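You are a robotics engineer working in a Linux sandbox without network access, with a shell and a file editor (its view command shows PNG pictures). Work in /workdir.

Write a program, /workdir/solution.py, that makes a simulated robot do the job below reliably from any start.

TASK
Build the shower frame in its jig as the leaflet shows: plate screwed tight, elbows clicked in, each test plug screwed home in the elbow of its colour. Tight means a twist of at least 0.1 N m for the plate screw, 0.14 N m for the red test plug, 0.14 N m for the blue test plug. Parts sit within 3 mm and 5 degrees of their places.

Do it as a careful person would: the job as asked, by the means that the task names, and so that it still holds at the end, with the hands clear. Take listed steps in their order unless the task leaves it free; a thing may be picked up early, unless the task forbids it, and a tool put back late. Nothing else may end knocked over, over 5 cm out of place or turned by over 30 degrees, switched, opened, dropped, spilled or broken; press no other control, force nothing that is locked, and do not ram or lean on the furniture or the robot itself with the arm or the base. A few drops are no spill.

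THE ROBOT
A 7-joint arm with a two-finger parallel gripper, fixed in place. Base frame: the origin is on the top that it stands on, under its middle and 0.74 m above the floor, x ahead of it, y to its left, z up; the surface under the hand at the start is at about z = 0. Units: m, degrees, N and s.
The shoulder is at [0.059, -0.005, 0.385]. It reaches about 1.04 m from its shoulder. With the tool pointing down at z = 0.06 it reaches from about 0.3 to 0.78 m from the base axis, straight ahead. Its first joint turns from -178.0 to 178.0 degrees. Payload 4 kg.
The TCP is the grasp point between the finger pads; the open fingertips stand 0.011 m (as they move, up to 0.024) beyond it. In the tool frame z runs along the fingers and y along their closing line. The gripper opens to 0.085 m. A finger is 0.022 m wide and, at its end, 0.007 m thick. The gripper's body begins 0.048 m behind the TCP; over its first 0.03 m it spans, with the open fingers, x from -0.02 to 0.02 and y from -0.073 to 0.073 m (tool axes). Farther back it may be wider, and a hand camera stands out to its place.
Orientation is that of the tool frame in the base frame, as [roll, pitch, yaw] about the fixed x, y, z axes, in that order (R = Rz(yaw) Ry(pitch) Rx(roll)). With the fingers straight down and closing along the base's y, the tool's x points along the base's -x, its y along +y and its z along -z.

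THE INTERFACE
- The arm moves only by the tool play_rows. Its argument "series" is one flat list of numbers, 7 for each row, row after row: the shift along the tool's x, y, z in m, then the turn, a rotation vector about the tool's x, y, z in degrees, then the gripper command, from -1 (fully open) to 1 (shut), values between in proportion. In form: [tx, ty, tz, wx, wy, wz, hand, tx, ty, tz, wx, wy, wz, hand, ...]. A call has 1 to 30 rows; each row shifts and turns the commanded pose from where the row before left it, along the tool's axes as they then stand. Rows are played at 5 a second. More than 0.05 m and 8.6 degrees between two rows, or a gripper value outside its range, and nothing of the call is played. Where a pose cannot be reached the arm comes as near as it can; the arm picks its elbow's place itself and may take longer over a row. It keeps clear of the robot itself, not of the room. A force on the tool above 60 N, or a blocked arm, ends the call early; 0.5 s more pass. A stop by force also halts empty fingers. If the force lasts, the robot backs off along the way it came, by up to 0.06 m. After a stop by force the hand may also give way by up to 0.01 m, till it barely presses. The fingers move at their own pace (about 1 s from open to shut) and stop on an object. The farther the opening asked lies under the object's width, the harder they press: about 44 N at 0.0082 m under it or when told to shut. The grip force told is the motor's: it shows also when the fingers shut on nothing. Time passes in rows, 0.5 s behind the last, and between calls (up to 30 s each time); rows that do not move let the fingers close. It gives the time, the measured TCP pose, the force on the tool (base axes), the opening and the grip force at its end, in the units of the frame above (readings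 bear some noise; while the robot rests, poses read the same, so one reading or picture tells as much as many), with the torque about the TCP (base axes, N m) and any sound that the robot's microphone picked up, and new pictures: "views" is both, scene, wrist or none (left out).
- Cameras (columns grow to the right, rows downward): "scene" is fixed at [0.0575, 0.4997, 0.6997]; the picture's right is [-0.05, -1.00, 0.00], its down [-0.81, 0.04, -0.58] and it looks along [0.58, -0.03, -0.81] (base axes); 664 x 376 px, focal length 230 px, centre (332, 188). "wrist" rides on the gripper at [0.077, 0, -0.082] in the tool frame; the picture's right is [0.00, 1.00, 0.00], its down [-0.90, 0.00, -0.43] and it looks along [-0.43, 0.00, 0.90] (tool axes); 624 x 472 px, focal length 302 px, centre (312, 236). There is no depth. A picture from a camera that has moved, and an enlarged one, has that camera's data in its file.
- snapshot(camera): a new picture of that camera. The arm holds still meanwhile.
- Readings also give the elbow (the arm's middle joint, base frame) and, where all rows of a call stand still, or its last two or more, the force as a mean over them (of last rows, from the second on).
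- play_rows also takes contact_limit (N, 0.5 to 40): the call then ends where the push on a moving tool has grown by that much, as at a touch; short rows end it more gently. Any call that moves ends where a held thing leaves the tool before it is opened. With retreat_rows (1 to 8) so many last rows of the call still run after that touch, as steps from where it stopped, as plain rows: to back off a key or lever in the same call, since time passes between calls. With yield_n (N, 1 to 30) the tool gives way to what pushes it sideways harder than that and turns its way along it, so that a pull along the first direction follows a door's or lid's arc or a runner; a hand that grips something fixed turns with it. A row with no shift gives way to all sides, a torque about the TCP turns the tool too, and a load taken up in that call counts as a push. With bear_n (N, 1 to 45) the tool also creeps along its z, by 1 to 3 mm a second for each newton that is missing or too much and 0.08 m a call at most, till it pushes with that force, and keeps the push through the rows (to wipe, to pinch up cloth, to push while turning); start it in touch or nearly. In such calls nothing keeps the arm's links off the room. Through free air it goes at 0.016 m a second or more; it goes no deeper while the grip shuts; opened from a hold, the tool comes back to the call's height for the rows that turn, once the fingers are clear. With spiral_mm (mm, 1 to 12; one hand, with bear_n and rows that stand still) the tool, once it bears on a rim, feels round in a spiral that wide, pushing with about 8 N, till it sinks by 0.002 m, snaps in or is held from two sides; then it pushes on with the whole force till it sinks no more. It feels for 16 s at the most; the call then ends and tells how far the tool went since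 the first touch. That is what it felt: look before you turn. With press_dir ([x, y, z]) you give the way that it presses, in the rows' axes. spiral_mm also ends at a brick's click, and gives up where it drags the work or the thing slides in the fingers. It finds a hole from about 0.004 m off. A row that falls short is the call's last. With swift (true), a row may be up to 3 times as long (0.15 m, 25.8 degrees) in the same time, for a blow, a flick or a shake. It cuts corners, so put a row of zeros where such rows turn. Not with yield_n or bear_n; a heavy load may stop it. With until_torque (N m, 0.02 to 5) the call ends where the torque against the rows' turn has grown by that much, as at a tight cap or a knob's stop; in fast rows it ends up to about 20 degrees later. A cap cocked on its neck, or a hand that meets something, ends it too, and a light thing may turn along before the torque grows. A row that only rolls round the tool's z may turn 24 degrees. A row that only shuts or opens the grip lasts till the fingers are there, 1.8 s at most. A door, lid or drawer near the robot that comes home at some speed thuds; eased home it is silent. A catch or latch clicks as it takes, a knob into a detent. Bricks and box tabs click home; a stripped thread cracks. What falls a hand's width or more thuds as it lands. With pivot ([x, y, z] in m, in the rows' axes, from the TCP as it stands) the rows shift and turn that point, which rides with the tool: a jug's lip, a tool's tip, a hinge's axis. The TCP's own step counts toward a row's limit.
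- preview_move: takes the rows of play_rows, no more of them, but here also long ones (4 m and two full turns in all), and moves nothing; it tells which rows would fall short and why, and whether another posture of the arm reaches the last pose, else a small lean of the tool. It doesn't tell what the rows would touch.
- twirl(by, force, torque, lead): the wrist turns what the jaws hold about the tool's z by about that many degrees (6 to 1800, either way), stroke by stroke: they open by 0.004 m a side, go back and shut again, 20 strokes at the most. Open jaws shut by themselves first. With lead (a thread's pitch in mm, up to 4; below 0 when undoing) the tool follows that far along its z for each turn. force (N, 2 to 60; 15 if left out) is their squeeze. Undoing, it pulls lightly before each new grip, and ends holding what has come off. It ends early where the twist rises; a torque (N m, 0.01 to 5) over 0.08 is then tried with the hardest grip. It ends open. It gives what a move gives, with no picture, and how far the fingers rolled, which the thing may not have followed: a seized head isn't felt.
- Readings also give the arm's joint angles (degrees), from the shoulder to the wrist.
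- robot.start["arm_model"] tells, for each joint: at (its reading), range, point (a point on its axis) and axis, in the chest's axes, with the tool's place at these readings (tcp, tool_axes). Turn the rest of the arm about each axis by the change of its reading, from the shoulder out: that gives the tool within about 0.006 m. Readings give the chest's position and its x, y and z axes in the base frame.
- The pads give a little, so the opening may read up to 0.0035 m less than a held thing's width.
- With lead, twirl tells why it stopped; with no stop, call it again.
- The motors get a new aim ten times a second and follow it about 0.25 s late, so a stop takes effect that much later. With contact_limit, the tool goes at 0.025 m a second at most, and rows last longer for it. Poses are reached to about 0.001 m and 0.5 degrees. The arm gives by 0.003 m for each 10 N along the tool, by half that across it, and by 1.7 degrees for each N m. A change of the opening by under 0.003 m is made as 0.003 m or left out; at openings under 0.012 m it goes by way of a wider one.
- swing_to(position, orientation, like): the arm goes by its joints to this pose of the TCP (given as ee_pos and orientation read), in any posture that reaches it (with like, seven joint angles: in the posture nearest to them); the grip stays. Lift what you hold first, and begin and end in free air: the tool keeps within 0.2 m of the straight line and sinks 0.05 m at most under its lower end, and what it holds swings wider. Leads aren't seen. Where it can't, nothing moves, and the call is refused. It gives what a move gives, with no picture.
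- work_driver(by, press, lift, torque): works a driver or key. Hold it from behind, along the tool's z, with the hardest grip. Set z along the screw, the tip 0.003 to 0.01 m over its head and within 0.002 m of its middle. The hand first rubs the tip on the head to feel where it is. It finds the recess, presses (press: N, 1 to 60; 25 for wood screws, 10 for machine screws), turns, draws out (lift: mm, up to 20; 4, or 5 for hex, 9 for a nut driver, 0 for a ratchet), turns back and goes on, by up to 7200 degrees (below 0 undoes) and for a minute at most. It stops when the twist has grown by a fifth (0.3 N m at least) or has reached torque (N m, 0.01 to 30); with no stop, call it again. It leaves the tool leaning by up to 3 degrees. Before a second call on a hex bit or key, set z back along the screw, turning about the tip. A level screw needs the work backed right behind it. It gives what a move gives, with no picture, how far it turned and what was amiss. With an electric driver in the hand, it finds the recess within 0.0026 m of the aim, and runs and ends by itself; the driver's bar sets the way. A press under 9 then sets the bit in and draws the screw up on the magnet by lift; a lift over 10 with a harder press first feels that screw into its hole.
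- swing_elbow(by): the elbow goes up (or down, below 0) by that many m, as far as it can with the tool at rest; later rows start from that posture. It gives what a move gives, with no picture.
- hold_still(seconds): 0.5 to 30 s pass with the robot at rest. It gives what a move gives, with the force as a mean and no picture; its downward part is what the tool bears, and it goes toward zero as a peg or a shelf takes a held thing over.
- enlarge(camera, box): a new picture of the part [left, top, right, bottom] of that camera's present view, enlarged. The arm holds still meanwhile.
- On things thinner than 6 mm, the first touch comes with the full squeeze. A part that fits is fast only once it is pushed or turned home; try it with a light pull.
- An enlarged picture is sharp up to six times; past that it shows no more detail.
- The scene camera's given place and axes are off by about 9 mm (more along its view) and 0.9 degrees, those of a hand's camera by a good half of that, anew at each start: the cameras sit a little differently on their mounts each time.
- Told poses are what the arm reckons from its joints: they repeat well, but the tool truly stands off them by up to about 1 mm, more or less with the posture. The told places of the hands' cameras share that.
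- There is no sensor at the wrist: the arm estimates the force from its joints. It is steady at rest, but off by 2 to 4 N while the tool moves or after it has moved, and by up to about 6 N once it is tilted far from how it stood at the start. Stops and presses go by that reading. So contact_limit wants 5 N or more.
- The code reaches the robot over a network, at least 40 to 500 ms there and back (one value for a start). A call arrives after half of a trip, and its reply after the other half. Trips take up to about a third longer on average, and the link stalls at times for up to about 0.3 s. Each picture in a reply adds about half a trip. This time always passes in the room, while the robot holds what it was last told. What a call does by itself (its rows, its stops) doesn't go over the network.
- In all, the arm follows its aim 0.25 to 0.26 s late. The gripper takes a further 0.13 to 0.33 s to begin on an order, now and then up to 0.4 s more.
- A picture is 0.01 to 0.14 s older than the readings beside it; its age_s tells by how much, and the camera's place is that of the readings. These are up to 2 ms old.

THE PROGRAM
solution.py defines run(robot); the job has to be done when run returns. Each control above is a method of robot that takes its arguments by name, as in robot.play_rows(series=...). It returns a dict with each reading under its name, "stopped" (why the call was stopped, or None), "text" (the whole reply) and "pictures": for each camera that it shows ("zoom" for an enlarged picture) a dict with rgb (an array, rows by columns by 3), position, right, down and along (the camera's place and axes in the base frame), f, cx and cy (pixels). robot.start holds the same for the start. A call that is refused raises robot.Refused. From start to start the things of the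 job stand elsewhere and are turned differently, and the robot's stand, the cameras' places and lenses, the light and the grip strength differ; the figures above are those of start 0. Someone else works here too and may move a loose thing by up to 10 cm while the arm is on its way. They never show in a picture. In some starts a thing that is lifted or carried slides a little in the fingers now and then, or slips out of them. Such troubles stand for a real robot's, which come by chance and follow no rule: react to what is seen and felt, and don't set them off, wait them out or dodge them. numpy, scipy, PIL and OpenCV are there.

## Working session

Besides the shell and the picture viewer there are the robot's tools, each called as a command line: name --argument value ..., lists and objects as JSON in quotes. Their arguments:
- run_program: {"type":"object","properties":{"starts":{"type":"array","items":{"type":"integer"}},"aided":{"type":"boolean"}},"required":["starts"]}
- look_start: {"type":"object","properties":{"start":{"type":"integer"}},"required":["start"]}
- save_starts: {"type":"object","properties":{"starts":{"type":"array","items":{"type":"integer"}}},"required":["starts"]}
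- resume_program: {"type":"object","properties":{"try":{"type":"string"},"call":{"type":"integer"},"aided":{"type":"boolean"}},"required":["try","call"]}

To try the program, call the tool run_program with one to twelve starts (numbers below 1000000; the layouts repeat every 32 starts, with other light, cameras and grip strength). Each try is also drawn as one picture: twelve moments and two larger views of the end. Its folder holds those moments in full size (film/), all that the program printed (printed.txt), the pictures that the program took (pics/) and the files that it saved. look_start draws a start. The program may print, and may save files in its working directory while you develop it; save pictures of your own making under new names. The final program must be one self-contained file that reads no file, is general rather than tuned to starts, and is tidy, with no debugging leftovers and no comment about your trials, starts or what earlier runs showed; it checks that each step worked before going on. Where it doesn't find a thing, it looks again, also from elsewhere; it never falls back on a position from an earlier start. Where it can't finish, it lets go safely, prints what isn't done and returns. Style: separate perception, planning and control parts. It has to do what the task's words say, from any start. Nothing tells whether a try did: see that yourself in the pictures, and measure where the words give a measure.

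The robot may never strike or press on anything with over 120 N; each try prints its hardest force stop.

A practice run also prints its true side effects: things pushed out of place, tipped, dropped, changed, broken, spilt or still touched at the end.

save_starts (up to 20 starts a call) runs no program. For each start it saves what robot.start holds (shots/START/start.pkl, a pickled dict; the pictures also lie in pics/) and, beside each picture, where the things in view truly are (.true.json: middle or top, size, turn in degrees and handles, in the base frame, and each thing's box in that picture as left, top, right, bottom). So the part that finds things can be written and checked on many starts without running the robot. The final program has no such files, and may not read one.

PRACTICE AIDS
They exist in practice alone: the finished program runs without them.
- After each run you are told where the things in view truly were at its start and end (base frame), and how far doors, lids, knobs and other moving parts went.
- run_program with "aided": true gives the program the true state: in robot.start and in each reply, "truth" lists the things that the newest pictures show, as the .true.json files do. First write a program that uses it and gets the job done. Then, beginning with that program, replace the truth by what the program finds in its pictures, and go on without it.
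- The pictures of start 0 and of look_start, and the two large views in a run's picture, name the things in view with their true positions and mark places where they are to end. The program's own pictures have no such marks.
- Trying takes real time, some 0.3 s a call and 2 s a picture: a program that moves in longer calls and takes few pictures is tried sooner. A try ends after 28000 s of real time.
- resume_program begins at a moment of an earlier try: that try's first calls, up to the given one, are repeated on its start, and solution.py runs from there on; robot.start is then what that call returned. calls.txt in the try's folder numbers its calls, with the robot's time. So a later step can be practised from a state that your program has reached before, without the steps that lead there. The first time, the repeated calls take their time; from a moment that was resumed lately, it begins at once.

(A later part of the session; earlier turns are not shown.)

```bash
cd /workdir && ls runs/067_start288 | tr '\n' ' ' | cut -c1-2500; echo; grep -n "" runs/067_start288/log.txt | sed -n '/second plate screw/,$p' | cut -c1-190 | head -120
```

```text
calls.txt film film.png fit010.pkl fit011.pkl fit012.pkl fit013.pkl fit014.pkl fit015.pkl fit019.pkl fit020.pkl fit021.pkl fit022.pkl fit023.pkl fit024.pkl fit028.pkl fit029.pkl fit030.pkl fit031.pkl fit032.pkl fit033.pkl fit034.pkl fit035.pkl fit036.pkl fit037.pkl fit038.pkl fit039.pkl fit040.pkl fit041.pkl fit042.pkl fit043.pkl fit044.pkl fit045.pkl fit046.pkl fit047.pkl fit048.pkl fit049.pkl fit056.pkl fit057.pkl fit058.pkl fit059.pkl fit060.pkl fit061.pkl fit062.pkl fit063.pkl fit064.pkl fit065.pkl fit066.pkl fit067.pkl fit068.pkl fit069.pkl fit074.pkl fit075.pkl fit076.pkl fit077.pkl fit078.pkl fit079.pkl fit080.pkl fit084.pkl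 fit085.pkl fit089.pkl hunt01.pkl hunt02.pkl hunt03.pkl hunt04.pkl hunt05.pkl hunt06.pkl hunt07.pkl hunt08.pkl hunt09.pkl hunt10.pkl hunt100.pkl hunt101.pkl hunt102.pkl hunt103.pkl hunt104.pkl hunt105.pkl hunt106.pkl hunt107.pkl hunt108.pkl hunt109.pkl hunt11.pkl hunt110.pkl hunt111.pkl hunt112.pkl hunt113.pkl hunt114.pkl hunt115.pkl hunt116.pkl hunt117.pkl hunt118.pkl hunt119.pkl hunt12.pkl hunt120.pkl hunt121.pkl hunt122.pkl hunt123.pkl hunt124.pkl hunt125.pkl hunt126.pkl hunt127.pkl hunt128.pkl hunt129.pkl hunt13.pkl hunt130.pkl hunt131.pkl hunt132.pkl hunt133.pkl hunt134.pkl hunt135.pkl hunt136.pkl hunt137.pkl hunt138.pkl hunt139.pkl hunt14.pkl hunt140.pkl hunt141.pkl hunt142.pkl hunt143.pkl hunt144.pkl hunt145.pkl hunt146.pkl hunt147.pkl hunt148.pkl hunt149.pkl hunt15.pkl hunt150.pkl hunt151.pkl hunt152.pkl hunt153.pkl hunt154.pkl hunt155.pkl hunt156.pkl hunt157.pkl hunt158.pkl hunt159.pkl hunt16.pkl hunt160.pkl hunt161.pkl hunt162.pkl hunt163.pkl hunt164.pkl hunt165.pkl hunt166.pkl hunt167.pkl hunt168.pkl hunt169.pkl hunt17.pkl hunt170.pkl hunt171.pkl hunt172.pkl hunt173.pkl hunt174.pkl hunt175.pkl hunt176.pkl hunt177.pkl hunt178.pkl hunt179.pkl hunt18.pkl hunt180.pkl hunt181.pkl hunt182.pkl hunt183.pkl hunt184.pkl hunt185.pkl hunt186.pkl hunt187.pkl hunt188.pkl hunt189.pkl hunt19.pkl hunt190.pkl hunt191.pkl hunt192.pkl hunt193.pkl hunt194.pkl hunt195.pkl hunt196.pkl hunt197.pkl hunt198.pkl hunt199.pkl hunt20.pkl hunt200.pkl hunt201.pkl hunt202.pkl hunt203.pkl hunt204.pkl hunt205.pkl hunt206.pkl hunt207.pkl hunt208.pkl hunt209.pkl hunt21.pkl hunt210.pkl hunt211.pkl hunt212.pkl hunt213.pkl hunt214.pkl hunt215.pkl hunt216.pkl hunt217.pkl hunt218.pkl hunt219.pkl hunt22.pkl hunt220.pkl hunt221.pkl hunt222.pkl hunt223.pkl hunt224.pkl hunt225.pkl hunt226.pkl hunt227.pkl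 hunt228.pkl hunt229.pkl hunt23.pkl hunt230.pkl hunt231.pkl h

32:   second plate screw None
33:=== 1 right stud in the jig (call 26, cpu 12)
34:  #27 swing_to 0 {'like': [-9, 14, 0, 121, 0, 45, -1]} t75.1 [379.5, -51.5, 261.0] [180.0, 0.1, -10.1] F[-0.5, -1.0, -2.2] T[0.16, -0.19, -0.09] w85.2 g0 q[-9, 14, 1, 121, 0, 45, 0] ez0.7
35: round blue elbow s0.55 n389
36: round blue test plug s0.58 n215
37: round red test plug s0.52 n283
38: round red elbow s0.65 n363
39: round mixer plate s0.66 n672
40:  #29 swing_to 0 {'like': [-6, 34, 0, 110, 2, 48, 5]} t77.6 [411.7, -47.3, 179.1] [180.0, 12.0, 0.4] F[1.0, -1.2, -0.9] T[0.19, 0.13, -0.06] w85.2 g0 q[-7, 34, -1, 110, 3, 48, 5] ez0.73
41: fit10 refit second stud s0.73 n314 (361.7 -53.6 0.9 y0.44 t0.0) d[-0.37 -0.43 -0.53][0.   0.   0.01]
42:  #31 play_rows 1  t79.6 [411.6, -47.3, 179.3] [179.9, 12.0, 0.4] F[0.9, -1.0, -0.5] T[0.2, 0.13, -0.07] w58.4 g0 q[-7, 34, -1, 110, 3, 48, 5] ez0.73
43:  #32 swing_to 0 {'like': [-8, 37, 0, 121, 3, 34, 6]} t81.3 [364.7, -53.5, 127.0] [180.0, 11.9, 0.4] F[-0.5, -1.4, -1.6] T[0.21, -0.19, -0.09] w58.4 g0 q[-8, 37, 0, 121, 4, 34, 6] ez0.72
44:  #33 play_rows 5  t83.0 [364.1, -53.5, 96.7] [180.0, 12.0, 0.4] F[-0.3, -0.8, -1.8] T[0.22, -0.2, 0.0] w58.4 g0 q[-8, 42, 0, 121, 4, 29, 5] ez0.70
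45: fit11 refit second stud s0.75 n277 (361.5 -53.4 0.0 y0.45 t0.0) d[-0.19  0.17 -0.93][0.   0.   0.01]
46:  #35 play_rows 4  t84.9 [364.4, -53.5, 96.1] [180.0, 12.0, 0.4] F[-0.2, -0.8, -1.1] T[0.17, -0.22, 0.03] w58.4 g0 q[-8, 42, 0, 121, 4, 29, 5] ez0.70
47:  #36 play_rows 9 {'contact_limit': 9} t87.4 [364.3, -53.1, 61.6] [180.0, 12.0, 0.4] F[-0.2, -2.0, -0.7] T[0.26, -0.21, 0.02] w58.4 g0 q[-8, 47, 0, 121, 4, 24, 5] ez0.67
48:  #37 play_rows 1  t89.6 [364.3, -53.2, 61.5] [180.0, 11.8, 0.4] F[-0.8, -1.3, -0.5] T[0.14, -0.32, -0.04] w38.0 g53 q[-8, 47, 0, 121, 4, 24, 5] ez0.67
49:  #38 play_rows 5  t91.4 [364.0, -53.6, 73.1] [180.0, 12.0, 0.4] F[-0.2, 0.2, -3.8] T[0.04, -0.09, -0.11] w38.0 g53 q[-8, 45, 0, 121, 4, 26, 5] ez0.68
50: fit12 weigh second stud s0.71 n251 d[0.32 0.19 0.1 ][0.04 0.01 0.04]
51:  #40 play_rows 5  t93.6 [364.0, -53.0, 148.7] [180.0, 12.0, 0.4] F[-0.1, -0.8, -3.6] T[0.13, 0.03, -0.01] w38.0 g53 q[-9, 34, 0, 120, 3, 38, 6] ez0.73
52:  #41 swing_to 0 {'like': [17, 30, 0, 130, -7, 31, -11]} t95.7 [297.8, 95.1, 148.4] [179.9, 11.7, -0.2] F[-0.7, -1.7, -3.2] T[0.33, -0.14, -0.08] w38.0 g53 q[17, 30, 0, 131, -7, 31, -12] 
53:  #42 play_rows 5  t97.5 [298.1, 95.1, 132.9] [179.9, 11.7, -0.2] F[-1.9, -0.8, -3.4] T[0.18, -0.36, -0.03] w38.0 g52 q[17, 33, 0, 131, -7, 27, -11] ez0.74
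54:  #44 play_rows 3  t99.2 [298.2, 94.6, 148.2] [179.9, 11.7, -0.2] F[-0.8, -0.8, -4.2] T[0.13, -0.1, -0.05] w38.0 g53 q[17, 30, 0, 130, -7, 30, -11] ez0.75
55:  #45 swing_to 0 {'like': [6, 30, 0, 133, -2, 29, -4]} t100.6 [298.0, 29.6, 148.1] [179.9, 11.7, -0.3] F[-1.2, -0.3, -3.7] T[0.01, -0.26, -0.11] w38.0 g52 q[6, 30, 1, 133, -4, 29, -2] ez0
56:  #46 play_rows 6  t102.5 [298.5, 30.0, 117.8] [179.9, 11.7, -0.2] F[-1.5, -1.7, -3.5] T[0.17, -0.37, 0.0] w38.0 g52 q[6, 35, 1, 134, -4, 23, -2] ez0.73
57: fit13 weigh second stud s0.67 n250 d[-0.14  0.04 -0.11][ 0.04  0.1  -0.03]
58: fit14 refit jig s0.71 n467 (295.4 164.7 -0.4 y-0.03 t0.0) d[-0.45  0.03 -1.87][ 0.    0.   -0.05]
59:  #48 play_rows 6  t104.9 [297.6, 29.6, 97.9] [179.9, 11.7, -0.2] F[-0.6, -0.2, -4.2] T[0.02, -0.16, 0.14] w38.0 g52 q[6, 39, 0, 134, -4, 19, -1] ez0.71
60:  #49 play_rows 15 {'contact_limit': 10} t108.8 [297.5, 29.5, 76.9] [179.9, 11.7, -0.2] F[-0.7, -1.5, -3.4] T[0.35, -0.3, -0.03] w38.0 g53 q[5, 43, 0, 134, -4, 15, -1] ez0.69 stopped in r
61:  #50 play_rows 4  t110.3 [298.5, 30.4, 76.5] [179.9, 11.7, -0.1] F[-2.2, -2.0, -2.6] T[0.19, -0.41, 0.0] w38.0 g52 q[6, 43, 0, 134, -4, 15, -1] ez0.69
62:  #51 play_rows 1  t112.0 [298.8, 30.5, 76.8] [179.9, 11.7, -0.1] F[-0.7, -0.6, -1.9] T[0.21, -0.27, -0.07] w48.4 g0 q[6, 43, 0, 134, -4, 15, -1] ez0.69
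63:  #52 play_rows 6  t113.9 [299.5, 31.4, 125.7] [179.9, 11.7, -0.1] F[-1.3, -0.6, -1.1] T[0.23, -0.26, -0.22] w48.4 g0 q[6, 34, 1, 133, -4, 25, -2] ez0.73
64:  #53 play_rows 1  t115.5 [299.7, 31.3, 125.7] [179.9, 11.8, -0.1] F[-1.2, -0.5, -1.1] T[0.22, -0.25, -0.21] w85.2 g0 q[6, 34, 1, 133, -4, 25, -2] ez0.73
65:  #54 swing_to 0 {'like': [8, 12, 0, 140, 0, 27, -1]} t117.5 [291.2, 34.7, 207.8] [-179.9, -0.1, 7.0] F[-0.1, 0.2, -1.3] T[0.12, -0.19, 0.04] w85.2 g0 q[8, 12, 0, 140, 0, 27, -1] ez0.80
66:  #56 swing_to 0 {'like': [-31, 25, 0, 132, -28, 42, 32]} t120.5 [302.5, -29.9, 195.3] [-158.9, 11.9, -20.7] F[-2.1, -0.6, -1.1] T[0.19, -0.27, -0.11] w85.2 g0 q[-31, 25, 0, 132, -28, 42,
67: fit15 refit second stud s0.66 n750 (295.8 31.2 14.8 y0.03 t0.8) d[0.47 1.53 0.21][0.73 0.26 0.05]
68:  truth housed stud [0.274, 0.603, 0.032] -19.0 t0; housed stud [0.296, 0.031, 0.047] 180.0 t0; drilled noggin [0.423, 0.498, 0.016] 1.0 t0; clip noggin [0.234, 0.396, 0.029] 174.0 t0; mi
69:=== 2 left stud in the jig (call 57, cpu 14)
70:  #58 swing_to 0 {'like': [19, 39, 0, 90, -14, 60, -28]} t125.1 [475.7, 211.4, 213.2] [-175.2, 14.2, -16.8] F[-0.6, -0.5, -0.3] T[-0.07, -0.19, -0.02] w85.2 g0 q[19, 39, 1, 90, -15, 60, -
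71:  #59 swing_to 0 {'like': [69, 53, 0, 49, 0, 78, -88]} t129.1 [291.4, 601.0, 260.9] [-179.9, 0.0, -19.3] F[-1.4, -2.3, -2.0] T[0.32, -0.4, 0.01] w85.2 g0 q[69, 53, 2, 49, -1, 78, -87] ez0
72: round screw stand s0.32 n245
73: round drilled noggin s0.75 n252
74: round clip noggin s0.69 n679
75:  #61 swing_to 0 {'like': [69, 57, 0, 55, 0, 68, -88]} t131.3 [292.1, 601.2, 186.0] [-180.0, 0.1, -18.8] F[0.6, -1.1, -1.3] T[0.26, -0.06, 0.0] w85.2 g0 q[69, 57, 2, 55, -2, 68, -87] ez0.
76: fit19 refit first stud s0.70 n322 (274.1 603.2 0.7 y-18.60 t0.0) d[ 0.17  1.31 -0.74][0.   0.   0.17]
77:  #63 play_rows 1  t133.3 [292.6, 601.3, 186.4] [-180.0, 0.1, -18.8] F[0.5, -1.1, -1.4] T[0.26, -0.07, 0.0] w58.4 g0 q[69, 57, 2, 55, -2, 68, -87] ez0.61
78:  #64 swing_to 0 {'like': [70, 61, 0, 59, 0, 60, -89]} t134.6 [273.8, 603.1, 125.2] [-180.0, 0.1, -18.8] F[-0.9, -0.9, -1.0] T[0.23, -0.46, -0.01] w58.4 g0 q[71, 61, 2, 59, -2, 60, -88] e
79:  #65 play_rows 5  t136.3 [274.0, 603.5, 95.1] [-180.0, 0.1, -18.8] F[-1.3, 0.1, 0.4] T[0.0, -0.38, 0.03] w58.4 g0 q[71, 63, 2, 60, -2, 57, -88] ez0.57
80: fit20 refit first stud s0.80 n296 (274.3 603.2 0.2 y-18.59 t0.0) d[ 0.11  0.04 -0.49][0.   0.   0.01]
81:  #67 play_rows 4  t138.2 [274.3, 603.3, 94.1] [-180.0, 0.1, -18.8] F[-1.5, 0.0, 0.7] T[0.02, -0.37, 0.03] w58.4 g0 q[71, 63, 2, 60, -2, 57, -88] ez0.57
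82:  #68 play_rows 9 {'contact_limit': 9} t140.7 [274.1, 603.1, 60.2] [-180.0, 0.1, -18.8] F[-0.3, -0.8, -1.4] T[0.13, -0.09, -0.01] w58.4 g0 q[71, 66, 2, 60, -2, 54, -88] ez0.55
83:  #69 play_rows 1  t142.9 [274.2, 603.4, 61.0] [-180.0, 0.1, -18.4] F[-0.8, -1.3, -0.8] T[0.08, -0.11, 0.0] w38.0 g52 q[71, 66, 2, 60, -2, 54, -88] ez0.55
84:  #70 play_rows 5  t144.7 [274.5, 602.9, 72.8] [-180.0, 0.1, -18.4] F[-0.1, -1.6, -4.7] T[0.24, -0.15, -0.09] w38.0 g52 q[71, 65, 2, 60, -2, 55, -88] ez0.56
85: fit21 weigh first stud s0.65 n242 d[0.1  0.21 0.07][ 0.03 -0.02  0.07]
86:  #72 play_rows 5  t146.9 [274.5, 603.2, 147.2] [-180.0, 0.1, -18.4] F[-1.5, -1.3, -4.1] T[0.2, -0.41, -0.06] w38.0 g53 q[70, 59, 1, 58, -1, 63, -88] ez0.60
87:  #73 swing_to 0 {'like': [45, 30, 0, 127, 0, 22, -45]} t150.9 [295.7, 234.8, 147.8] [179.8, 0.4, -0.2] F[-0.6, 0.0, -3.3] T[-0.1, -0.2, 0.01] w38.0 g53 q[44, 30, -1, 127, 1, 23, -45] ez0
88:  #74 play_rows 5  t152.6 [295.2, 234.3, 130.4] [-179.8, 0.2, 0.3] F[-1.0, -0.5, -3.7] T[0.08, -0.28, 0.07] w38.0 g52 q[44, 33, -1, 128, 1, 19, -45] ez0.74
89:  #76 play_rows 3  t154.3 [295.2, 234.6, 147.5] [-179.8, 0.1, 0.3] F[-0.9, 0.5, -2.7] T[0.06, -0.31, 0.08] w38.0 g53 q[44, 30, -1, 127, 1, 22, -45] ez0.75
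90:  #77 swing_to 0 {'like': [52, 34, 0, 118, 0, 28, -52]} t155.7 [294.8, 299.2, 146.9] [179.9, 0.2, 0.3] F[0.0, -0.9, -3.9] T[0.35, -0.06, -0.06] w38.0 g52 q[52, 34, 0, 118, 0, 28, -51] ez0
91:  #78 play_rows 6  t157.6 [295.3, 299.6, 115.1] [-180.0, 0.1, 0.2] F[-0.9, -0.2, -3.3] T[0.12, -0.35, 0.0] w38.0 g52 q[52, 38, 0, 119, -1, 23, -51] ez0.71
92: fit22 weigh first stud s0.64 n243 d[-0.31  0.03 -0.38][0.03 0.06 0.03]
93: fit23 refit jig s0.68 n367 (295.3 164.4 -0.3 y0.00 t0.0) d[-0.07 -0.33  0.12][0.   0.   0.03]
94:  #80 play_rows 6  t160.0 [294.9, 299.4, 97.6] [-180.0, 0.1, 0.3] F[-0.8, 0.4, -3.0] T[-0.09, -0.36, 0.1] w38.0 g53 q[52, 41, 0, 120, -1, 20, -51] ez0.70
95:  #81 play_rows 15 {'contact_limit': 10} t163.7 [295.5, 299.6, 76.0] [-180.0, 0.1, 0.3] F[-0.7, -2.3, 4.5] T[0.12, 0.14, 0.44] w38.0 g53 q[52, 44, 0, 120, -1, 16, -50] ez0.69
96:  #82 play_rows 4  t165.2 [296.3, 300.4, 76.0] [179.9, 0.2, 0.1] F[-1.4, -2.4, -3.3] T[0.27, -0.19, 0.08] w38.0 g52 q[52, 44, 0, 119, -1, 17, -50] ez0.69
97:  #83 play_rows 1  t166.6 [297.1, 301.4, 76.3] [180.0, 0.2, 0.1] F[-0.4, -2.0, -1.8] T[0.37, -0.24, 0.21] w48.4 g0 q[52, 44, 0, 119, -1, 17, -50] ez0.69
98:  #84 play_rows 6  t168.5 [296.6, 301.3, 126.1] [179.9, 0.2, 0.1] F[-1.2, -1.7, -1.6] T[0.16, -0.31, -0.08] w48.4 g0 q[52, 37, 0, 118, -1, 25, -50] ez0.72
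99:  #85 play_rows 1  t170.0 [297.0, 301.2, 126.2] [180.0, 0.2, 0.1] F[-1.2, -2.1, -1.6] T[0.22, -0.37, -0.01] w85.2 g0 q[52, 37, 0, 118, -1, 25, -50] ez0.72
100:  #86 swing_to 0 {'like': [53, 26, 0, 115, 0, 39, -61]} t171.7 [292.9, 304.7, 208.0] [-180.0, 0.1, -8.4] F[-1.0, -0.8, -1.7] T[0.21, -0.5, -0.06] w85.2 g0 q[52, 26, 0, 115, 0, 39, -60] e
101:  #88 swing_to 0 {'like': [52, 25, 0, 117, 0, 38, 60]} t179.1 [291.6, 294.4, 207.7] [179.8, 0.1, 111.8] F[-2.2, -0.5, -1.4] T[0.12, -0.38, -0.04] w85.2 g0 q[50, 26, -2, 117, 2, 38, 58] e
102: fit24 refit first stud s0.67 n771 (296.7 300.1 15.8 y-0.01 t0.4) d[1.41 0.72 1.08][-0.31 -0.17 -0.01]
103:  truth housed stud [0.296, 0.301, 0.047] 0.0 t0; housed stud [0.296, 0.031, 0.047] 180.0 t0; drilled noggin [0.423, 0.498, 0.016] 1.0 t0; clip noggin [0.234, 0.396, 0.029] 174.0 t0; mix
104:=== 3 drilled noggin on the studs (call 89, cpu 16)
105:  #90 swing_to 0 {'like': [55, 50, 0, 59, 0, 71, 58]} t183.4 [410.5, 509.7, 245.7] [-179.9, 0.3, 113.8] F[0.2, -0.6, -1.2] T[0.17, -0.07, -0.06] w85.2 g0 q[55, 50, -2, 59, 2, 72, 58] ez0
106: round clip noggin s0.69 n618
107: round screw stand s0.01 n42
108: round mixer plate s0.48 n946
109:  #92 swing_to 0 {'like': [51, 55, 0, 53, 0, 73, -51]} t190.9 [462.4, 501.3, 226.7] [-179.8, 0.2, 0.7] F[-1.3, -1.3, -1.2] T[0.23, -0.23, -0.11] w85.2 g0 q[51, 54, 1, 53, -1, 73, -50] ez
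110: fit28 refit drilled noggin s0.85 n374 (422.8 497.1 1.1 y0.55 t0.0) d[ 0.18  0.96 -0.39][0.   0.   0.07]
111:  #94 play_rows 1  t193.1 [462.4, 501.3, 226.9] [-179.8, 0.1, 0.3] F[-1.4, -1.2, -0.6] T[0.24, -0.24, -0.12] w65.2 g0 q[51, 54, 1, 53, -1, 73, -50] ez0.63
112:  #95 swing_to 0 {'like': [54, 59, 0, 67, 0, 54, -53]} t195.0 [422.4, 497.2, 103.3] [-179.9, 0.1, 0.3] F[-0.7, -1.2, -0.4] T[0.18, -0.37, 0.12] w65.2 g0 q[54, 59, 1, 67, -1, 54, -53] ez0
113:  #96 play_rows 5  t196.8 [422.5, 497.0, 62.0] [-179.8, 0.2, 0.3] F[-1.1, 0.1, -0.8] T[-0.05, -0.27, -0.13] w65.2 g0 q[54, 63, 1, 67, -2, 50, -52] ez0.58
114: fit29 refit drilled noggin s0.83 n288 (423.4 497.3 0.2 y0.65 t0.0) d[ 0.58  0.18 -0.89][0.  0.  0.1]
115:  #98 play_rows 4  t198.6 [423.5, 496.7, 61.5] [-179.8, 0.2, 0.8] F[-1.0, -0.3, -0.4] T[0.08, -0.23, -0.11] w65.2 g0 q[54, 63, 1, 67, -1, 50, -52] ez0.57
116:  #99 play_rows 9 {'contact_limit': 9} t201.1 [423.5, 497.3, 29.0] [179.9, -0.3, 0.8] F[-1.5, -1.1, -0.1] T[0.26, -0.36, 0.1] w65.2 g0 q[54, 66, 1, 67, -1, 47, -52] ez0.55
117:  #100 play_rows 1  t203.3 [423.6, 497.3, 29.2] [179.9, -0.3, 0.8] F[-1.3, -0.8, 0.2] T[0.14, -0.08, 0.14] w44.8 g52 q[54, 66, 1, 67, -1, 47, -52] ez0.55
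118:  #101 play_rows 5  t205.1 [423.5, 497.6, 40.8] [179.9, -0.3, 0.8] F[-1.1, -0.6, -3.4] T[0.03, -0.4, 0.03] w44.8 g52 q[54, 65, 1, 67, -1, 48, -52] ez0.56
119: fit30 weigh drilled noggin s0.82 n218 d[-0.11 -0.05  0.04][-0.07  0.04  0.07]
120:  #103 play_rows 7  t208.2 [422.6, 497.7, 187.4] [179.8, -0.3, 0.8] F[-0.7, 0.0, -2.7] T[-0.03, -0.21, -0.15] w44.8 g53 q[55, 53, 2, 64, -1, 63, -52] ez0.64
121:  #104 swing_to 0 {'like': [14, 22, 0, 130, -1, 28, 76]} t215.9 [356.4, 76.2, 186.5] [-179.9, -0.3, 89.7] F[-0.7, -1.3, -4.7] T[0.26, -0.25, -0.15] w44.8 g52 q[12, 22, -2, 130, 1, 28, 75
122:  #105 play_rows 6  t217.9 [356.6, 75.8, 150.1] [-179.9, -0.3, 89.7] F[-0.3, -0.3, -3.1] T[0.14, -0.22, -0.12] w44.8 g53 q[13, 28, -2, 132, 1, 20, 75] ez0.76
123:  #107 swing_to 0 {'like': [41, 34, 0, 117, 0, 29, 50]} t220.6 [356.2, 256.1, 149.3] [179.9, -0.5, 90.1] F[-0.9, -1.3, -3.5] T[0.23, -0.32, -0.01] w44.8 g53 q[41, 34, 0, 117, -1, 29, 51]
124:  #109 swing_to 0 {'like': [29, 33, 0, 127, -1, 21, 62]} t222.5 [355.4, 165.7, 135.5] [179.9, -0.5, 90.1] F[-0.3, -1.1, -3.1] T[0.23, -0.22, 0.0] w44.8 g52 q[29, 33, 0, 127, -1, 20, 62] 
125:  #110 play_rows 5  t224.2 [356.0, 166.5, 119.6] [179.9, -0.5, 90.1] F[-0.6, -1.7, -2.0] T[0.46, -0.31, 0.1] w44.8 g52 q[29, 35, 0, 127, -1, 17, 62] ez0.73
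126: fit31 weigh drilled noggin s0.87 n218 d[-0.01  0.19 -0.05][ 0.34 -0.04 -0.02]
127: fit32 refit second stud s0.69 n276 (296.6 30.2 15.2 y0.00 t0.0) d[ 0.76 -1.02  0.57][ 0.    0.   -0.02]
128: fit33 refit first stud s0.70 n234 (297.0 300.3 14.7 y0.01 t0.0) d[ 0.25  0.24 -0.04][0.   0.   0.02]
129:  #112 play_rows 5  t226.4 [356.5, 165.4, 110.2] [179.6, -0.2, 90.1] F[-0.4, -1.1, -3.4] T[0.29, -0.34, 0.03] w44.8 g53 q[29, 37, 0, 128, -1, 15, 62] ez0.72
130:  #113 play_rows 21 {'contact_limit': 10} t231.4 [356.9, 165.9, 75.1] [179.8, -0.2, 90.0] F[-1.1, -1.1, 3.7] T[-0.13, -0.11, -0.17] w44.8 g53 q[29, 43, 0, 128, 0, 10, 62] ez0.69
131:  #114 play_rows 1  t233.1 [356.8, 165.8, 75.3] [179.8, -0.2, 90.0] F[-1.1, -1.7, -2.4] T[0.3, -0.34, -0.03] w55.2 g0 q[29, 43, 0, 128, 0, 10, 62] ez0.70
132:  #115 play_rows 6  t235.0 [356.9, 166.2, 122.5] [179.8, -0.2, 90.0] F[-1.5, -0.7, -1.8] T[0.06, -0.26, -0.04] w55.2 g0 q[29, 35, 0, 127, 0, 18, 61] ez0.73
133:  #116 play_rows 1  t236.7 [356.2, 165.4, 122.5] [179.8, -0.2, 90.0] F[-1.3, -0.9, -1.4] T[0.11, -0.23, -0.03] w85.2 g0 q[29, 35, 0, 127, 0, 18, 61] ez0.73
134:  #117 swing_to 0 {'like': [32, 14, 0, 116, 0, 50, 58]} t239.5 [351.7, 179.6, 280.8] [-180.0, 0.0, 89.2] F[-1.1, -0.2, -1.9] T[0.05, -0.35, -0.14] w85.2 g0 q[30, 14, -1, 116, 0, 50, 57] 
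135:  #119 swing_to 0 {'like': [28, 15, 0, 115, 0, 50, -58]} t246.6 [371.1, 162.4, 280.2] [179.9, 0.1, -30.9] F[-0.5, -1.3, -1.4] T[0.21, -0.25, -0.07] w85.2 g0 q[29, 15, 2, 115, -1, 50, -57
136: fit34 refit drilled noggin s0.72 n824 (357.0 165.9 49.4 y89.85 t0.6) d[ 0.63 -0.23  3.5 ][ 0.4  -0.48 -0.06]
137:  truth housed stud [0.296, 0.301, 0.047] 0.0 t0; housed stud [0.296, 0.031, 0.047] 180.0 t0; drilled noggin [0.357, 0.166, 0.062] 90.0 t0; clip noggin [0.234, 0.396, 0.029] 174.0 t0; mi
138:=== 4 clip noggin on the studs (call 120, cpu 20)
139:  #121 swing_to 0 {'like': [50, 37, 0, 91, -12, 60, -50]} t250.1 [317.3, 392.9, 226.1] [179.9, 12.1, -6.0] F[-0.7, -1.0, 1.1] T[0.15, -0.4, -0.16] w85.2 g0 q[50, 37, 0, 90, -11, 60, -50]
140: fit35 refit clip noggin s0.80 n564 (233.9 396.1 0.8 y-5.74 t0.0) d[-0.19  0.39 -0.71][0.   0.   0.14]
141:  #123 play_rows 1  t252.2 [317.4, 392.5, 226.3] [-180.0, 12.1, -6.0] F[-0.8, -1.1, 1.0] T[0.16, -0.39, -0.17] w57.2 g0 q[50, 37, 0, 90, -12, 60, -50] ez0.72
142:  #124 swing_to 0 {'like': [58, 45, 0, 104, -18, 37, -49]} t254.3 [235.8, 396.3, 107.7] [179.9, 12.2, -5.5] F[0.0, 0.3, -1.2] T[0.23, -0.05, -0.13] w57.2 g0 q[58, 45, 0, 104, -18, 37, -4
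143:  #125 play_rows 5  t256.0 [236.3, 395.8, 90.5] [179.9, 12.2, -5.6] F[0.4, -1.2, -2.0] T[0.25, -0.04, -0.09] w57.2 g0 q[57, 47, -1, 104, -18, 35, -48] ez0.67
144: fit36 refit clip noggin s0.80 n428 (233.5 396.3 0.1 y-5.83 t0.0) d[-0.4   0.09 -0.67][ 0.    0.   -0.09]
145:  #127 play_rows 4  t257.9 [236.3, 395.9, 90.5] [179.9, 12.2, -6.1] F[0.4, -0.8, -1.7] T[0.17, -0.01, -0.08] w57.2 g0 q[57, 47, -1, 104, -18, 35, -49] ez0.67
146:  #128 play_rows 15 {'contact_limit': 9} t261.6 [235.8, 396.2, 29.4] [-179.8, 12.0, -5.9] F[-0.5, -0.9, -1.2] T[0.12, -0.23, -0.06] w57.2 g0 q[56, 55, -3, 104, -19, 27, -46] ez0.63
147:  #129 play_rows 1  t263.8 [235.7, 395.8, 29.6] [-179.8, 12.0, -5.9] F[-0.9, -1.9, -0.7] T[0.03, -0.65, -0.2] w44.8 g52 q[56, 55, -3, 104, -19, 27, -46] ez0.63
148:  #130 play_rows 5  t265.6 [236.3, 396.1, 41.8] [-179.8, 12.0, -5.9] F[0.6, -1.1, -3.5] T[0.23, 0.12, -0.16] w44.8 g52 q[57, 54, -2, 104, -19, 29, -47] ez0.64
149: fit37 weigh clip noggin s0.74 n304 d[-0.08 -0.18  0.05][0.01 0.15 0.06]
150:  #132 play_rows 7  t268.5 [236.1, 395.9, 187.0] [-179.8, 12.0, -5.9] F[-0.5, -1.2, -2.9] T[0.23, -0.15, -0.22] w44.8 g52 q[59, 36, 1, 102, -16, 48, -53] ez0.72
151:  #133 swing_to 0 {'like': [48, 20, 0, 138, 15, 32, 29]} t273.8 [236.6, 131.6, 186.8] [179.9, 12.0, 89.7] F[-0.8, -1.6, -3.4] T[0.08, -0.14, 0.07] w44.8 g52 q[45, 20, -3, 138, 17, 32, 26
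```

```bash
cd /workdir && cat src/70_job.py | sed -n 150,413p
```

```text
        self.straighten((0, 0, -0.016))
        self.lower(seat, 0.014, round_about(1.4, 2.6), 6, 2.5 * MM)
        self.let_go(2 * MM, 0.016)
        screw.pose = seat
        if not self.refit(screw, [self.look_at(screw)], 1.5, 3):
            screw.lost = True
            raise Trouble(f"the {screw.name} doesn't stand in its insert")

    def hover_over(self, thing, opening, height, roll):
        """Brings the fingers over the axis of a screw or plug, turned back by roll for a stroke."""
        self.arm.grip(opening)
        self.travel(tool_down(thing.pose[:3, 3] + height * EZ, self.reach.azimuth(thing.pose[:3, 3]) + roll))

    def reach_round(self, screw, roll):
        """Lowers the open fingers round a screw's head till they touch the plate. Returns the hand's yaw and height."""
        arm, tips = self.arm, fingertip(SCREW_OPENING)
        self.hover_over(screw, SCREW_OPENING, 0.04, roll)
        if not self.refit(screw, [self.look_at(screw)], 2, 3):
            raise Trouble(f"the {screw.name} doesn't show in its insert")
        yaw, plate = heading(arm.aim[:3, 0]), self.plate_seat()[2, 3] + 3 * MM
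        arm.settle(tool_down((*screw.pose[:2, 3], screw.pose[2, 3] + 6 * MM + tips), yaw))
        arm.move(tool_down((*screw.pose[:2, 3], plate - 4 * MM + tips), yaw), 0.0015, contact_limit=6)
        if abs(arm.pose[2, 3] - tips - plate) > 2 * MM:
            raise Trouble(f"the fingers don't get down round the {screw.name}")
        return yaw, arm.pose[2, 3]

    def turn_screw(self, screw, tight):
        """Turns a screw by its head till that is just over the plate, or else on till the pads slide round it."""
        arm, (yaw, touch) = self.arm, self.reach_round(screw, 110)
        plate, before, stuck = touch - fingertip(SCREW_OPENING), None, 0

        def stroke(degrees, rate, clear, **options):
            arm.move(tool_down((*screw.pose[:2, 3], touch + clear), yaw), 0.002, rest=1)
            arm.trust_readings()
            arm.grip(0)
            through = arm.roll(degrees, rate, **options)
            held = arm.opening > 9 * MM
            if not held:
                arm.move(shift(z=4 * MM) @ arm.aim, 0.002)
            arm.grip(SCREW_OPENING)
            arm.roll(-((yaw - heading(arm.aim[:3, 0]) + 30) % 360 - 30), rest=1)
            return held, through

        for _ in range(24):
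            left = screw.pose[2, 3] - plate
            if left < 1.3 * MM and not tight:
                return arm.move(shift(z=0.04) @ arm.aim, 0.01)
            degrees = 225 if left > 1.3 * MM else 135
            clear = max(left - 2.5 * MM, 0.25 * MM + min(degrees / 330 * MM, max(left, 0)))
            held, _ = stroke(degrees, 22.5 if left > 1.3 * MM else 15, 0.2 * MM if stuck else clear)
            view = self.look_at(screw)
            if not (self.refit(screw, [view], 0.4, 2) or self.refit(screw, [view], 1.5, 1)):
                raise Trouble(f"the {screw.name} doesn't show in its insert")
            still = before is not None and looks_the_same(before, view, apply(screw.pose, (0, 0, 4 * MM)), 2.8 * MM)
            before, stuck = view, stuck + held if still else 0
            if stuck == 2:
                break
        if stuck < 2 or screw.pose[2, 3] - plate > 1.5 * MM:
            raise Trouble(f"the {screw.name} doesn't go home")
        felt = 0
        for _ in range(8):
            stroke(24, 3, 0)
            felt += stroke(20, 4, 0.2 * MM, until_torque=SCREW_TWIST) == (True, False)
            if felt == 2:
                return arm.move(shift(z=0.04) @ arm.aim, 0.01)
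        raise Trouble(f"the {screw.name} is home, but its twist wasn't felt")

    def slacken(self, screw):
        """Undoes a screw by a third of a turn."""
        arm, (yaw, touch) = self.arm, self.reach_round(screw, -20)
        arm.move(tool_down((*screw.pose[:2, 3], touch + 0.3 * MM), yaw), 0.002, rest=1)
        arm.grip(0)
        arm.roll(-120, 10)
        arm.grip(SCREW_OPENING)
        arm.move(shift(z=0.04) @ arm.aim, 0.01)

    def clamp_plate(self, screw):
        """Squares the plate and tightens a screw on it. If the plate creeps round meanwhile, does that again."""
        for tries in range(3):
            if tries:
                self.slacken(screw)
            self.square_plate()
            self.turn_screw(screw, True)
            if self.plate_error() < 1.7 * MM:
                return

    def elbow_seat(self, colour):
        scene = self.scene
        ring = apply(scene.plate.pose, ((75 if colour == "blue" else -75) * MM, 0, 3 * MM))
        clip = min(apply(scene.clip_noggin.pose, [(s * 75 * MM, 0, 0) for s in SIDES]),
                   key=lambda point: np.linalg.norm(point - ring))
        return flat(*ring, heading(clip - ring))

    def lay_elbow(self, colour):
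        """Lays an elbow with its foot in the ring of its colour and its pipe in the clip."""
        scene = self.scene
        views = self.views_round(apply(self.elbow_seat(colour), (0.05, 0, 0)), 0.24, 2)
        for guide in (scene.plate, scene.clip_noggin):
            if not self.refit(guide, views, 4, 0):
                raise Trouble(f"the {guide.name} doesn't show in its place")
        self.install(scene.elbows[colour], elbow_grasps(), lambda: [shift(z=MM) @ self.elbow_seat(colour)], [],
                     0.03, 0.014, round_about(1.2))

    def click_in(self, colour):
        """Presses on an elbow's socket, or beside it if the plug is in it, till it snaps."""
        arm, elbow = self.arm, self.scene.elbows[colour]
        spot, opening, height = (0, 0, 40 * MM), 19 * MM, 0.012
        if self.scene.plugs[colour].riding:
            spot, opening, height = (36 * MM, 0, 23 * MM), 0, 0.07
        yaw = heading(elbow.pose[:3, 0]) + 180 if opening == 0 else self.reach.azimuth(elbow.pose[:3, 3])
        arm.heard = []
        return self.press_down(tool_down(apply(elbow.pose, spot) + fingertip(opening) * EZ, yaw), opening, height,
                               lambda: "snap" in arm.heard)

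    def fit_elbow(self, colour):
        self.lay_elbow(colour)
        if not self.click_in(colour):
            raise Trouble(f"the {colour} elbow didn't click")

    def set_plug(self, colour):
        """Stands a plug in the thread of its elbow."""
        scene, plug, elbow = self.scene, self.scene.plugs[colour], self.scene.elbows[colour]
        if not self.refit(elbow, [self.look_down_at(elbow.pose[:3, 3] + 0.03 * EZ, 0.19)], 3, 0):
            raise Trouble(f"the {elbow.name} doesn't show in its place")
        seats = [flat(*elbow.pose[:2, 3], elbow.pose[2, 3] + 33 * MM, yaw) for yaw in range(0, 360, 30)]
        seat = seats[self.fetch(plug, plug_grasps(), seats)]
        self.line_up(lambda: seat, 0.02, [])
        self.lower(shift(z=2.5 * MM) @ seat, 9 * MM, round_about(1.2, 2.4), 6, 2.5 * MM, 0)
        self.let_go()
        plug.pose = seat
        plug.lost = not self.refit(plug, [self.look_at(plug)], 1.5, 3)
        if plug.lost:
            raise Trouble(f"the {plug.name} doesn't stand in its elbow")

    def find_plug(self, colour):
        """Sees how a plug stands in its elbow, whichever way it is turned."""
        plug, elbow = self.scene.plugs[colour], self.scene.elbows[colour]
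        views = self.views_round(elbow.pose[:3, 3] + 0.05 * EZ, 0.19, 2)
        found = max((fit(plug.shape, shift(z=30 * MM) @ elbow.pose @ turn(EZ, spin), views, (2 * MM, 2 * MM, 3 * MM, 0, 0, 14),
                         self.scene.bodies(plug)) for spin in plug.spins), key=lambda found: found.merit)
        if found.merit < plug.sure:
            raise Trouble(f"the {plug.name} doesn't show in its elbow")
        plug.pose = flat(*found.pose[:3, 3], heading(found.pose[:3, 0]))

    def tighten_plug(self, colour):
        """Turns a plug with the fingers loose round its wing, like a spanner, till the wing pries them apart."""
        arm, plug, elbow = self.arm, self.scene.plugs[colour], self.scene.elbows[colour]
        out, tight, opening = self.reach.azimuth(plug.pose[:3, 3]), False, 13.5 * MM

        def pries():
            arm.roll(-6)
            for _ in range(8):
                arm.roll(2.5, rest=1)
                if arm.opening > opening + 2.2 * MM:
                    return True
            return False

        for _ in range(16):
            self.secure(colour)
            self.hover_over(plug, opening, 0.07, 50 + wrap(heading(plug.pose[:3, 0]) - out - 50, 180))
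            if not self.refit(plug, [self.look_at(plug)], 1.5, 1.5):
                self.find_plug(colour)
                continue
            left = plug.pose[2, 3] - elbow.pose[2, 3] - 27.5 * MM
            if tight and left < 2 * MM:
                return
            yaw = heading(arm.aim[:3, 0]) + wrap(heading(plug.pose[:3, 0]) - heading(arm.aim[:3, 0]), 180)
            tool = tool_down(plug.pose[:3, 3] + (20 * MM + fingertip(opening)) * EZ, yaw)
            arm.settle(shift(z=0.02) @ tool)
            if not arm.move(tool, 0.005, contact_limit=6):
                arm.move(shift(z=0.025) @ arm.aim, 0.01)
                self.find_plug(colour)
                continue
            through = arm.roll(min(190, wrap(yaw - out) + 130), 6.5 if left < 1.8 * MM else 15, until_torque=PLUG_TWIST)
            tight = (not through or arm.opening > opening + 1.5 * MM) and pries()
            turned = max(0, (yaw - heading(arm.pose[:3, 0]) + 20) % 360 - 30 - 6 * tight)
            arm.roll(-10 - 6 * tight)
            arm.grip(2 * opening)
            arm.move(shift(z=0.025) @ arm.aim, 0.01)
            plug.pose = plug.pose @ turn(EZ, -turned) @ shift(z=-turned / 360 * 1.8 * MM)
        raise Trouble(f"the {plug.name} doesn't go home")

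    def secure(self, colour):
        """Clicks an elbow in again, with its plug, if it was heard to pop out."""
        plug, elbow = self.scene.plugs[colour], self.scene.elbows[colour]
        plug.riding |= [sound for sound in self.arm.heard if sound in ("pop", "snap")][-1:] == ["pop"]
        if plug.riding and not (self.sits(elbow) and self.click_in(colour)):
            self.fit_elbow(colour)
        plug.riding = False

    def inspect(self):
        """Measures the finished frame against the jig."""
        scene = self.scene
        places = [(scene.studs[0], 0, -135, 15, 0), (scene.studs[1], 0, 135, 15, 0),
                  (scene.drilled_noggin, 60, 0, 46, 90), (scene.clip_noggin, -60, 0, 46, 90), (scene.plate, 60, 0, 78, 90),
                  (scene.elbows["red"], 60, 75, 81, 0), (scene.elbows["blue"], 60, -75, 81, 0)]
        views = self.views_round(apply(scene.jig.pose, (0, 0, 0.06)), 0.33)
        self.refit(scene.jig, views, 1.5, 0)
        faults = []
        for thing, x, y, z, yaw in places:
            thing.pose[2, 3] = scene.jig.pose[2, 3] + z * MM
            seen = self.refit(thing, views, 4, 0) > 0
            distance, angle = min((gap(thing.pose, place) for place in either_way(scene.jig.pose @ flat(x * MM, y * MM, z * MM, yaw))),
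                                  key=lambda both: both[1])
            if not seen:
                faults.append(f"the {thing.name} doesn't show in its place")
            elif distance > 3 * MM or angle > 5:
                faults.append(f"the {thing.name} is {distance / MM:.1f} mm and {angle:.1f} degrees off its place")
        if faults:
            raise Trouble("; ".join(faults))

    def steps(self):
        scene, partial = self.scene, functools.partial
        return [("survey of the bench", self.survey),
                *[(f"{name} stud in the jig", lambda i=i: self.fit_stud(scene.studs[i], SIDES[i]))
                  for i, name in enumerate(("right", "left"))],
                ("drilled noggin on the studs", partial(self.fit_noggin, scene.drilled_noggin, 1)),
                ("clip noggin on the studs", partial(self.fit_noggin, scene.clip_noggin, -1)),
                ("mixer plate on the drilled noggin", self.fit_plate),
                *[(f"{screw.name} in its insert", partial(self.insert_screw, screw, side))
                  for screw, side in zip(scene.screws, SIDES)],
                *[(f"{screw.name} run down", partial(self.turn_screw, screw, False)) for screw in scene.screws],
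                ("mixer plate square and first plate screw tight", partial(self.clamp_plate, scene.screws[0])),
                ("second plate screw tight", partial(self.turn_screw, scene.screws[1], True)),
                *[(f"{colour} elbow clicked in", partial(self.fit_elbow, colour)) for colour in COLOURS],
                *[step for colour in COLOURS for step in (
                    (f"{colour} test plug in its elbow", partial(self.set_plug, colour)),
                    (f"{colour} test plug tight", partial(self.tighten_plug, colour)))],
                ("inspection of the frame", self.inspect)]

    def free_hand(self):
        """Puts down what the fingers hold, or else lets go and rises a little."""
        arm = self.arm
        if self.load:
            self.put_aside()
        elif arm.pose[2, 3] < 0.17:
            arm.grip(min(FULL_OPENING, max(arm.opening + 5 * MM, 15 * MM)))
            arm.move(shift(*0.04 * way_out(arm.aim)) @ arm.aim, 0.01)

    def withdraw(self):
        self.free_hand()
        self.open_hand()
        self.travel(self.reach.polar(0.36, self.reach.azimuth(self.arm.aim[:3, 3]), 0.33))

    def attempt(self, name, step):
        """Tries a step a few times. Tells whether it worked."""
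        for tries in range(12):
            try:
                if tries:
                    self.free_hand()
                step()
                return True
            except Exception as trouble:  # also a refused call, or a fit that breaks down on a poor picture
                print(f"{name}: {trouble}")
        return False


def run(robot):
    builder = Builder(robot)
    steps = builder.steps()
    while steps and builder.attempt(*steps[0]):
        steps.pop(0)
    builder.attempt("hand clear", builder.withdraw)
    print("not done: " + "; ".join(name for name, _ in steps) if steps else "the shower frame is built")
```

```bash
cd /workdir && sed -n '/=== 7 /,$p' runs/067_start288/log.txt | grep -v '^  #' | grep -v '^  truth' | cut -c1-150 | head -70; sed -n 128,158p src/70_job.py
```

```text
=== 7 second plate screw in its insert (call 382, cpu 108)
 fit69 refit screw stand s0.78 n228 (480.2 39.2 -0.9 y90.06 t0.0) d[-0.32 -0.01 -0.64][ 0.   0.  -0.3]
 round screw stand s0.66 n247
 round blue test plug s0.56 n289
 round red test plug s0.00 n0
 round screwdriver s0.73 n64
 fit74 refit second plate screw s0.57 n309 (563.7 -83.5 5.3 y160.50 t78.4) d[-0.3  -0.21 -0.07][ 0.06 -0.   -0.01]
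 fit75 refit second plate screw s0.08 n284 (563.2 -79.9 5.0 y158.72 t78.4) d[ 0.59 -3.23  1.6 ][ 1.74 -0.   -0.36]
 hunt second plate screw (563.7 -83.5 5.3 y160.50 t78.4)
  screw hunt15 [ 0.57 -0.09  0.  ]
   -> (563.9 -83.1 7.8 y160.51 t79.0) (566.0 -79.7 17.8 y0.00 t0.0) (572.4 -85.6 7.8 y-12.73 t79.0)
  confirm hunt16 [ 0.56 -0.08  0.01]
   => 0.81 (563.5 -83.8 5.4 y160.55 t77.8) mixer plate [0.357, 0.166, 0.088] -90.0 t0; plate screw [0.569, -0.085, 0.004] -20.0 t79;
 found (563.5 -83.8 5.4 y160.55 t77.8) middle [569.16 -85.79   4.1 ]
 fit76 refit second plate screw s0.65 n267 (563.4 -83.1 5.2 y161.05 t77.8) d[ 0.27 -0.59  0.3 ][-0.5   0.    0.11]
 fit77 refit second plate screw s0.13 n210 (566.1 -79.2 5.2 y135.74 t77.8) d[-0.28 -4.59 -1.25][24.74 -0.03 -5.37]
 hunt second plate screw (563.4 -83.1 5.2 y161.05 t77.8)
  screw hunt17 [ 0.57 -0.09  0.  ]
   -> (563.8 -82.7 7.8 y160.66 t79.0) (564.4 -83.1 5.1 y180.00 t180.0) (565.9 -79.3 18.0 y0.00 t0.0)
  confirm hunt18 [ 0.56 -0.08  0.01]
   => 0.81 (563.5 -83.5 5.1 y160.63 t77.6) mixer plate [0.357, 0.166, 0.088] -90.0 t0; plate screw [0.569, -0.085, 0.004] -20.0 t79;
 found (563.5 -83.5 5.1 y160.63 t77.6) middle [569.12 -85.53   3.81]
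 fit78 refit second plate screw s0.57 n308 (563.7 -83.4 5.7 y160.46 t77.6) d[-0.62 -0.19 -0.06][ 0.16 -0.   -0.04]
 fit79 refit second plate screw s0.62 n255 (563.6 -83.3 5.3 y161.30 t77.6) d[0.4  0.01 0.07][-0.82  0.    0.18]
!!! second plate screw in its insert: the fingers closed to 0 mm on the second plate screw
 hunt second plate screw (563.6 -83.3 6.4 y161.30 t77.6)
  screw hunt19 [ 0.57 -0.09  0.  ]
   -> (573.8 -74.0 7.8 y96.06 t79.0) (573.9 -77.5 7.8 y96.33 t79.0)
  confirm hunt20 [ 0.57 -0.07  0.01]
   => 0.63 (574.3 -71.8 5.5 y95.17 t79.7) mixer plate [0.357, 0.166, 0.088] -90.0 t0; plate screw [0.575, -0.077, 0.004] 3.0 t79;
 found (574.3 -71.8 5.5 y95.17 t79.7) middle [574.99 -77.78   4.39]
 fit80 refit screw stand s0.77 n227 (480.0 39.4 -1.1 y90.04 t0.0) d[ 0.23  0.15 -0.25][ 0.    0.   -0.03]
 round screw stand s0.66 n260
 round blue test plug s0.60 n280
 round red test plug s0.00 n0
 fit84 refit second plate screw s0.31 n585 (574.5 -73.5 7.8 y96.05 t79.7) d[-2.58 -0.06 -1.26][-0.86 -0.    0.16]
 hunt second plate screw (574.3 -71.8 5.5 y95.17 t79.7)
  screw hunt21 [ 0.57 -0.08  0.  ]
   ->
  screw hunt22 [0.5  0.01 0.  ]
   ->
  screw hunt23 [ 0.49 -0.17  0.  ]
   ->
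  screw hunt24 [0.48 0.02 0.02]
   ->
  screw hunt25 [0.5  0.05 0.  ]
   ->
  screw hunt26 [ 0.43 -0.01  0.  ]
   ->
  screw hunt27 [0.48 0.06 0.02]
   ->
  screw hunt28 [0.41 0.01 0.02]
   ->
  screw hunt29 [ 0.39 -0.    0.02]
   ->
  screw hunt30 [ 0.43 -0.22  0.  ]
   ->
  screw hunt31 [ 0.41 -0.21  0.  ]
   ->
  screw hunt32 [0.39 0.06 0.02]
   ->
  screw hunt33 [ 0.39 -0.23  0.  ]
   ->
  screw hunt34 [ 0.49 -0.05  0.  ]
   ->
  screw hunt35 [0.61 0.49 0.  ]
   ->
  screw hunt36 [0.39 0.59 0.  ]
   ->
  screw hunt37 [ 0.31 -0.22  0.  ]
    def insert_screw(self, screw, side):
        """Takes a screw by way of the stand and lets it down through the plate into its insert."""
        for each in self.scene.screws:
            if each.pose is None or each is screw and screw.lost:
                self.hunt(each)
        if angle_between(screw.pose[:3, 2], EZ) > 30:
            self.stand_screw(screw)
        self.square_plate()
        mouth = self.plate_seat() @ shift(side * 25 * MM)
        found = fit(bore_shape(), mouth, [self.look_down_at(mouth[:3, 3], 0.15, 0.01)], (2 * MM, 2 * MM, 0, 0, 0, 0))
        if found.support < 0.4:
            raise Trouble("the insert doesn't show through the plate's hole")
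        seat = found.pose @ shift(z=9 * MM)
        for spin in (0, 30, -30, 60, -60, 90):
            screw.pose = flat(*screw.pose[:3, 3], heading(mouth[:3, 0]) + spin)
            if self.planner.choose(screw, upright_screw_grasps(), [seat]):
                break
        else:
            self.drag(screw)
            raise Trouble(f"the {screw.name} stood where the fingers don't get round it")
        self.pick(screw, upright_screw_grasps(), [seat], height=0.014)
        self.line_up(lambda: seat, 0.016, [])
        self.straighten((0, 0, -0.016))
        self.lower(seat, 0.014, round_about(1.4, 2.6), 6, 2.5 * MM)
        self.let_go(2 * MM, 0.016)
        screw.pose = seat
        if not self.refit(screw, [self.look_at(screw)], 1.5, 3):
            screw.lost = True
            raise Trouble(f"the {screw.name} doesn't stand in its insert")

    def hover_over(self, thing, opening, height, roll):
```

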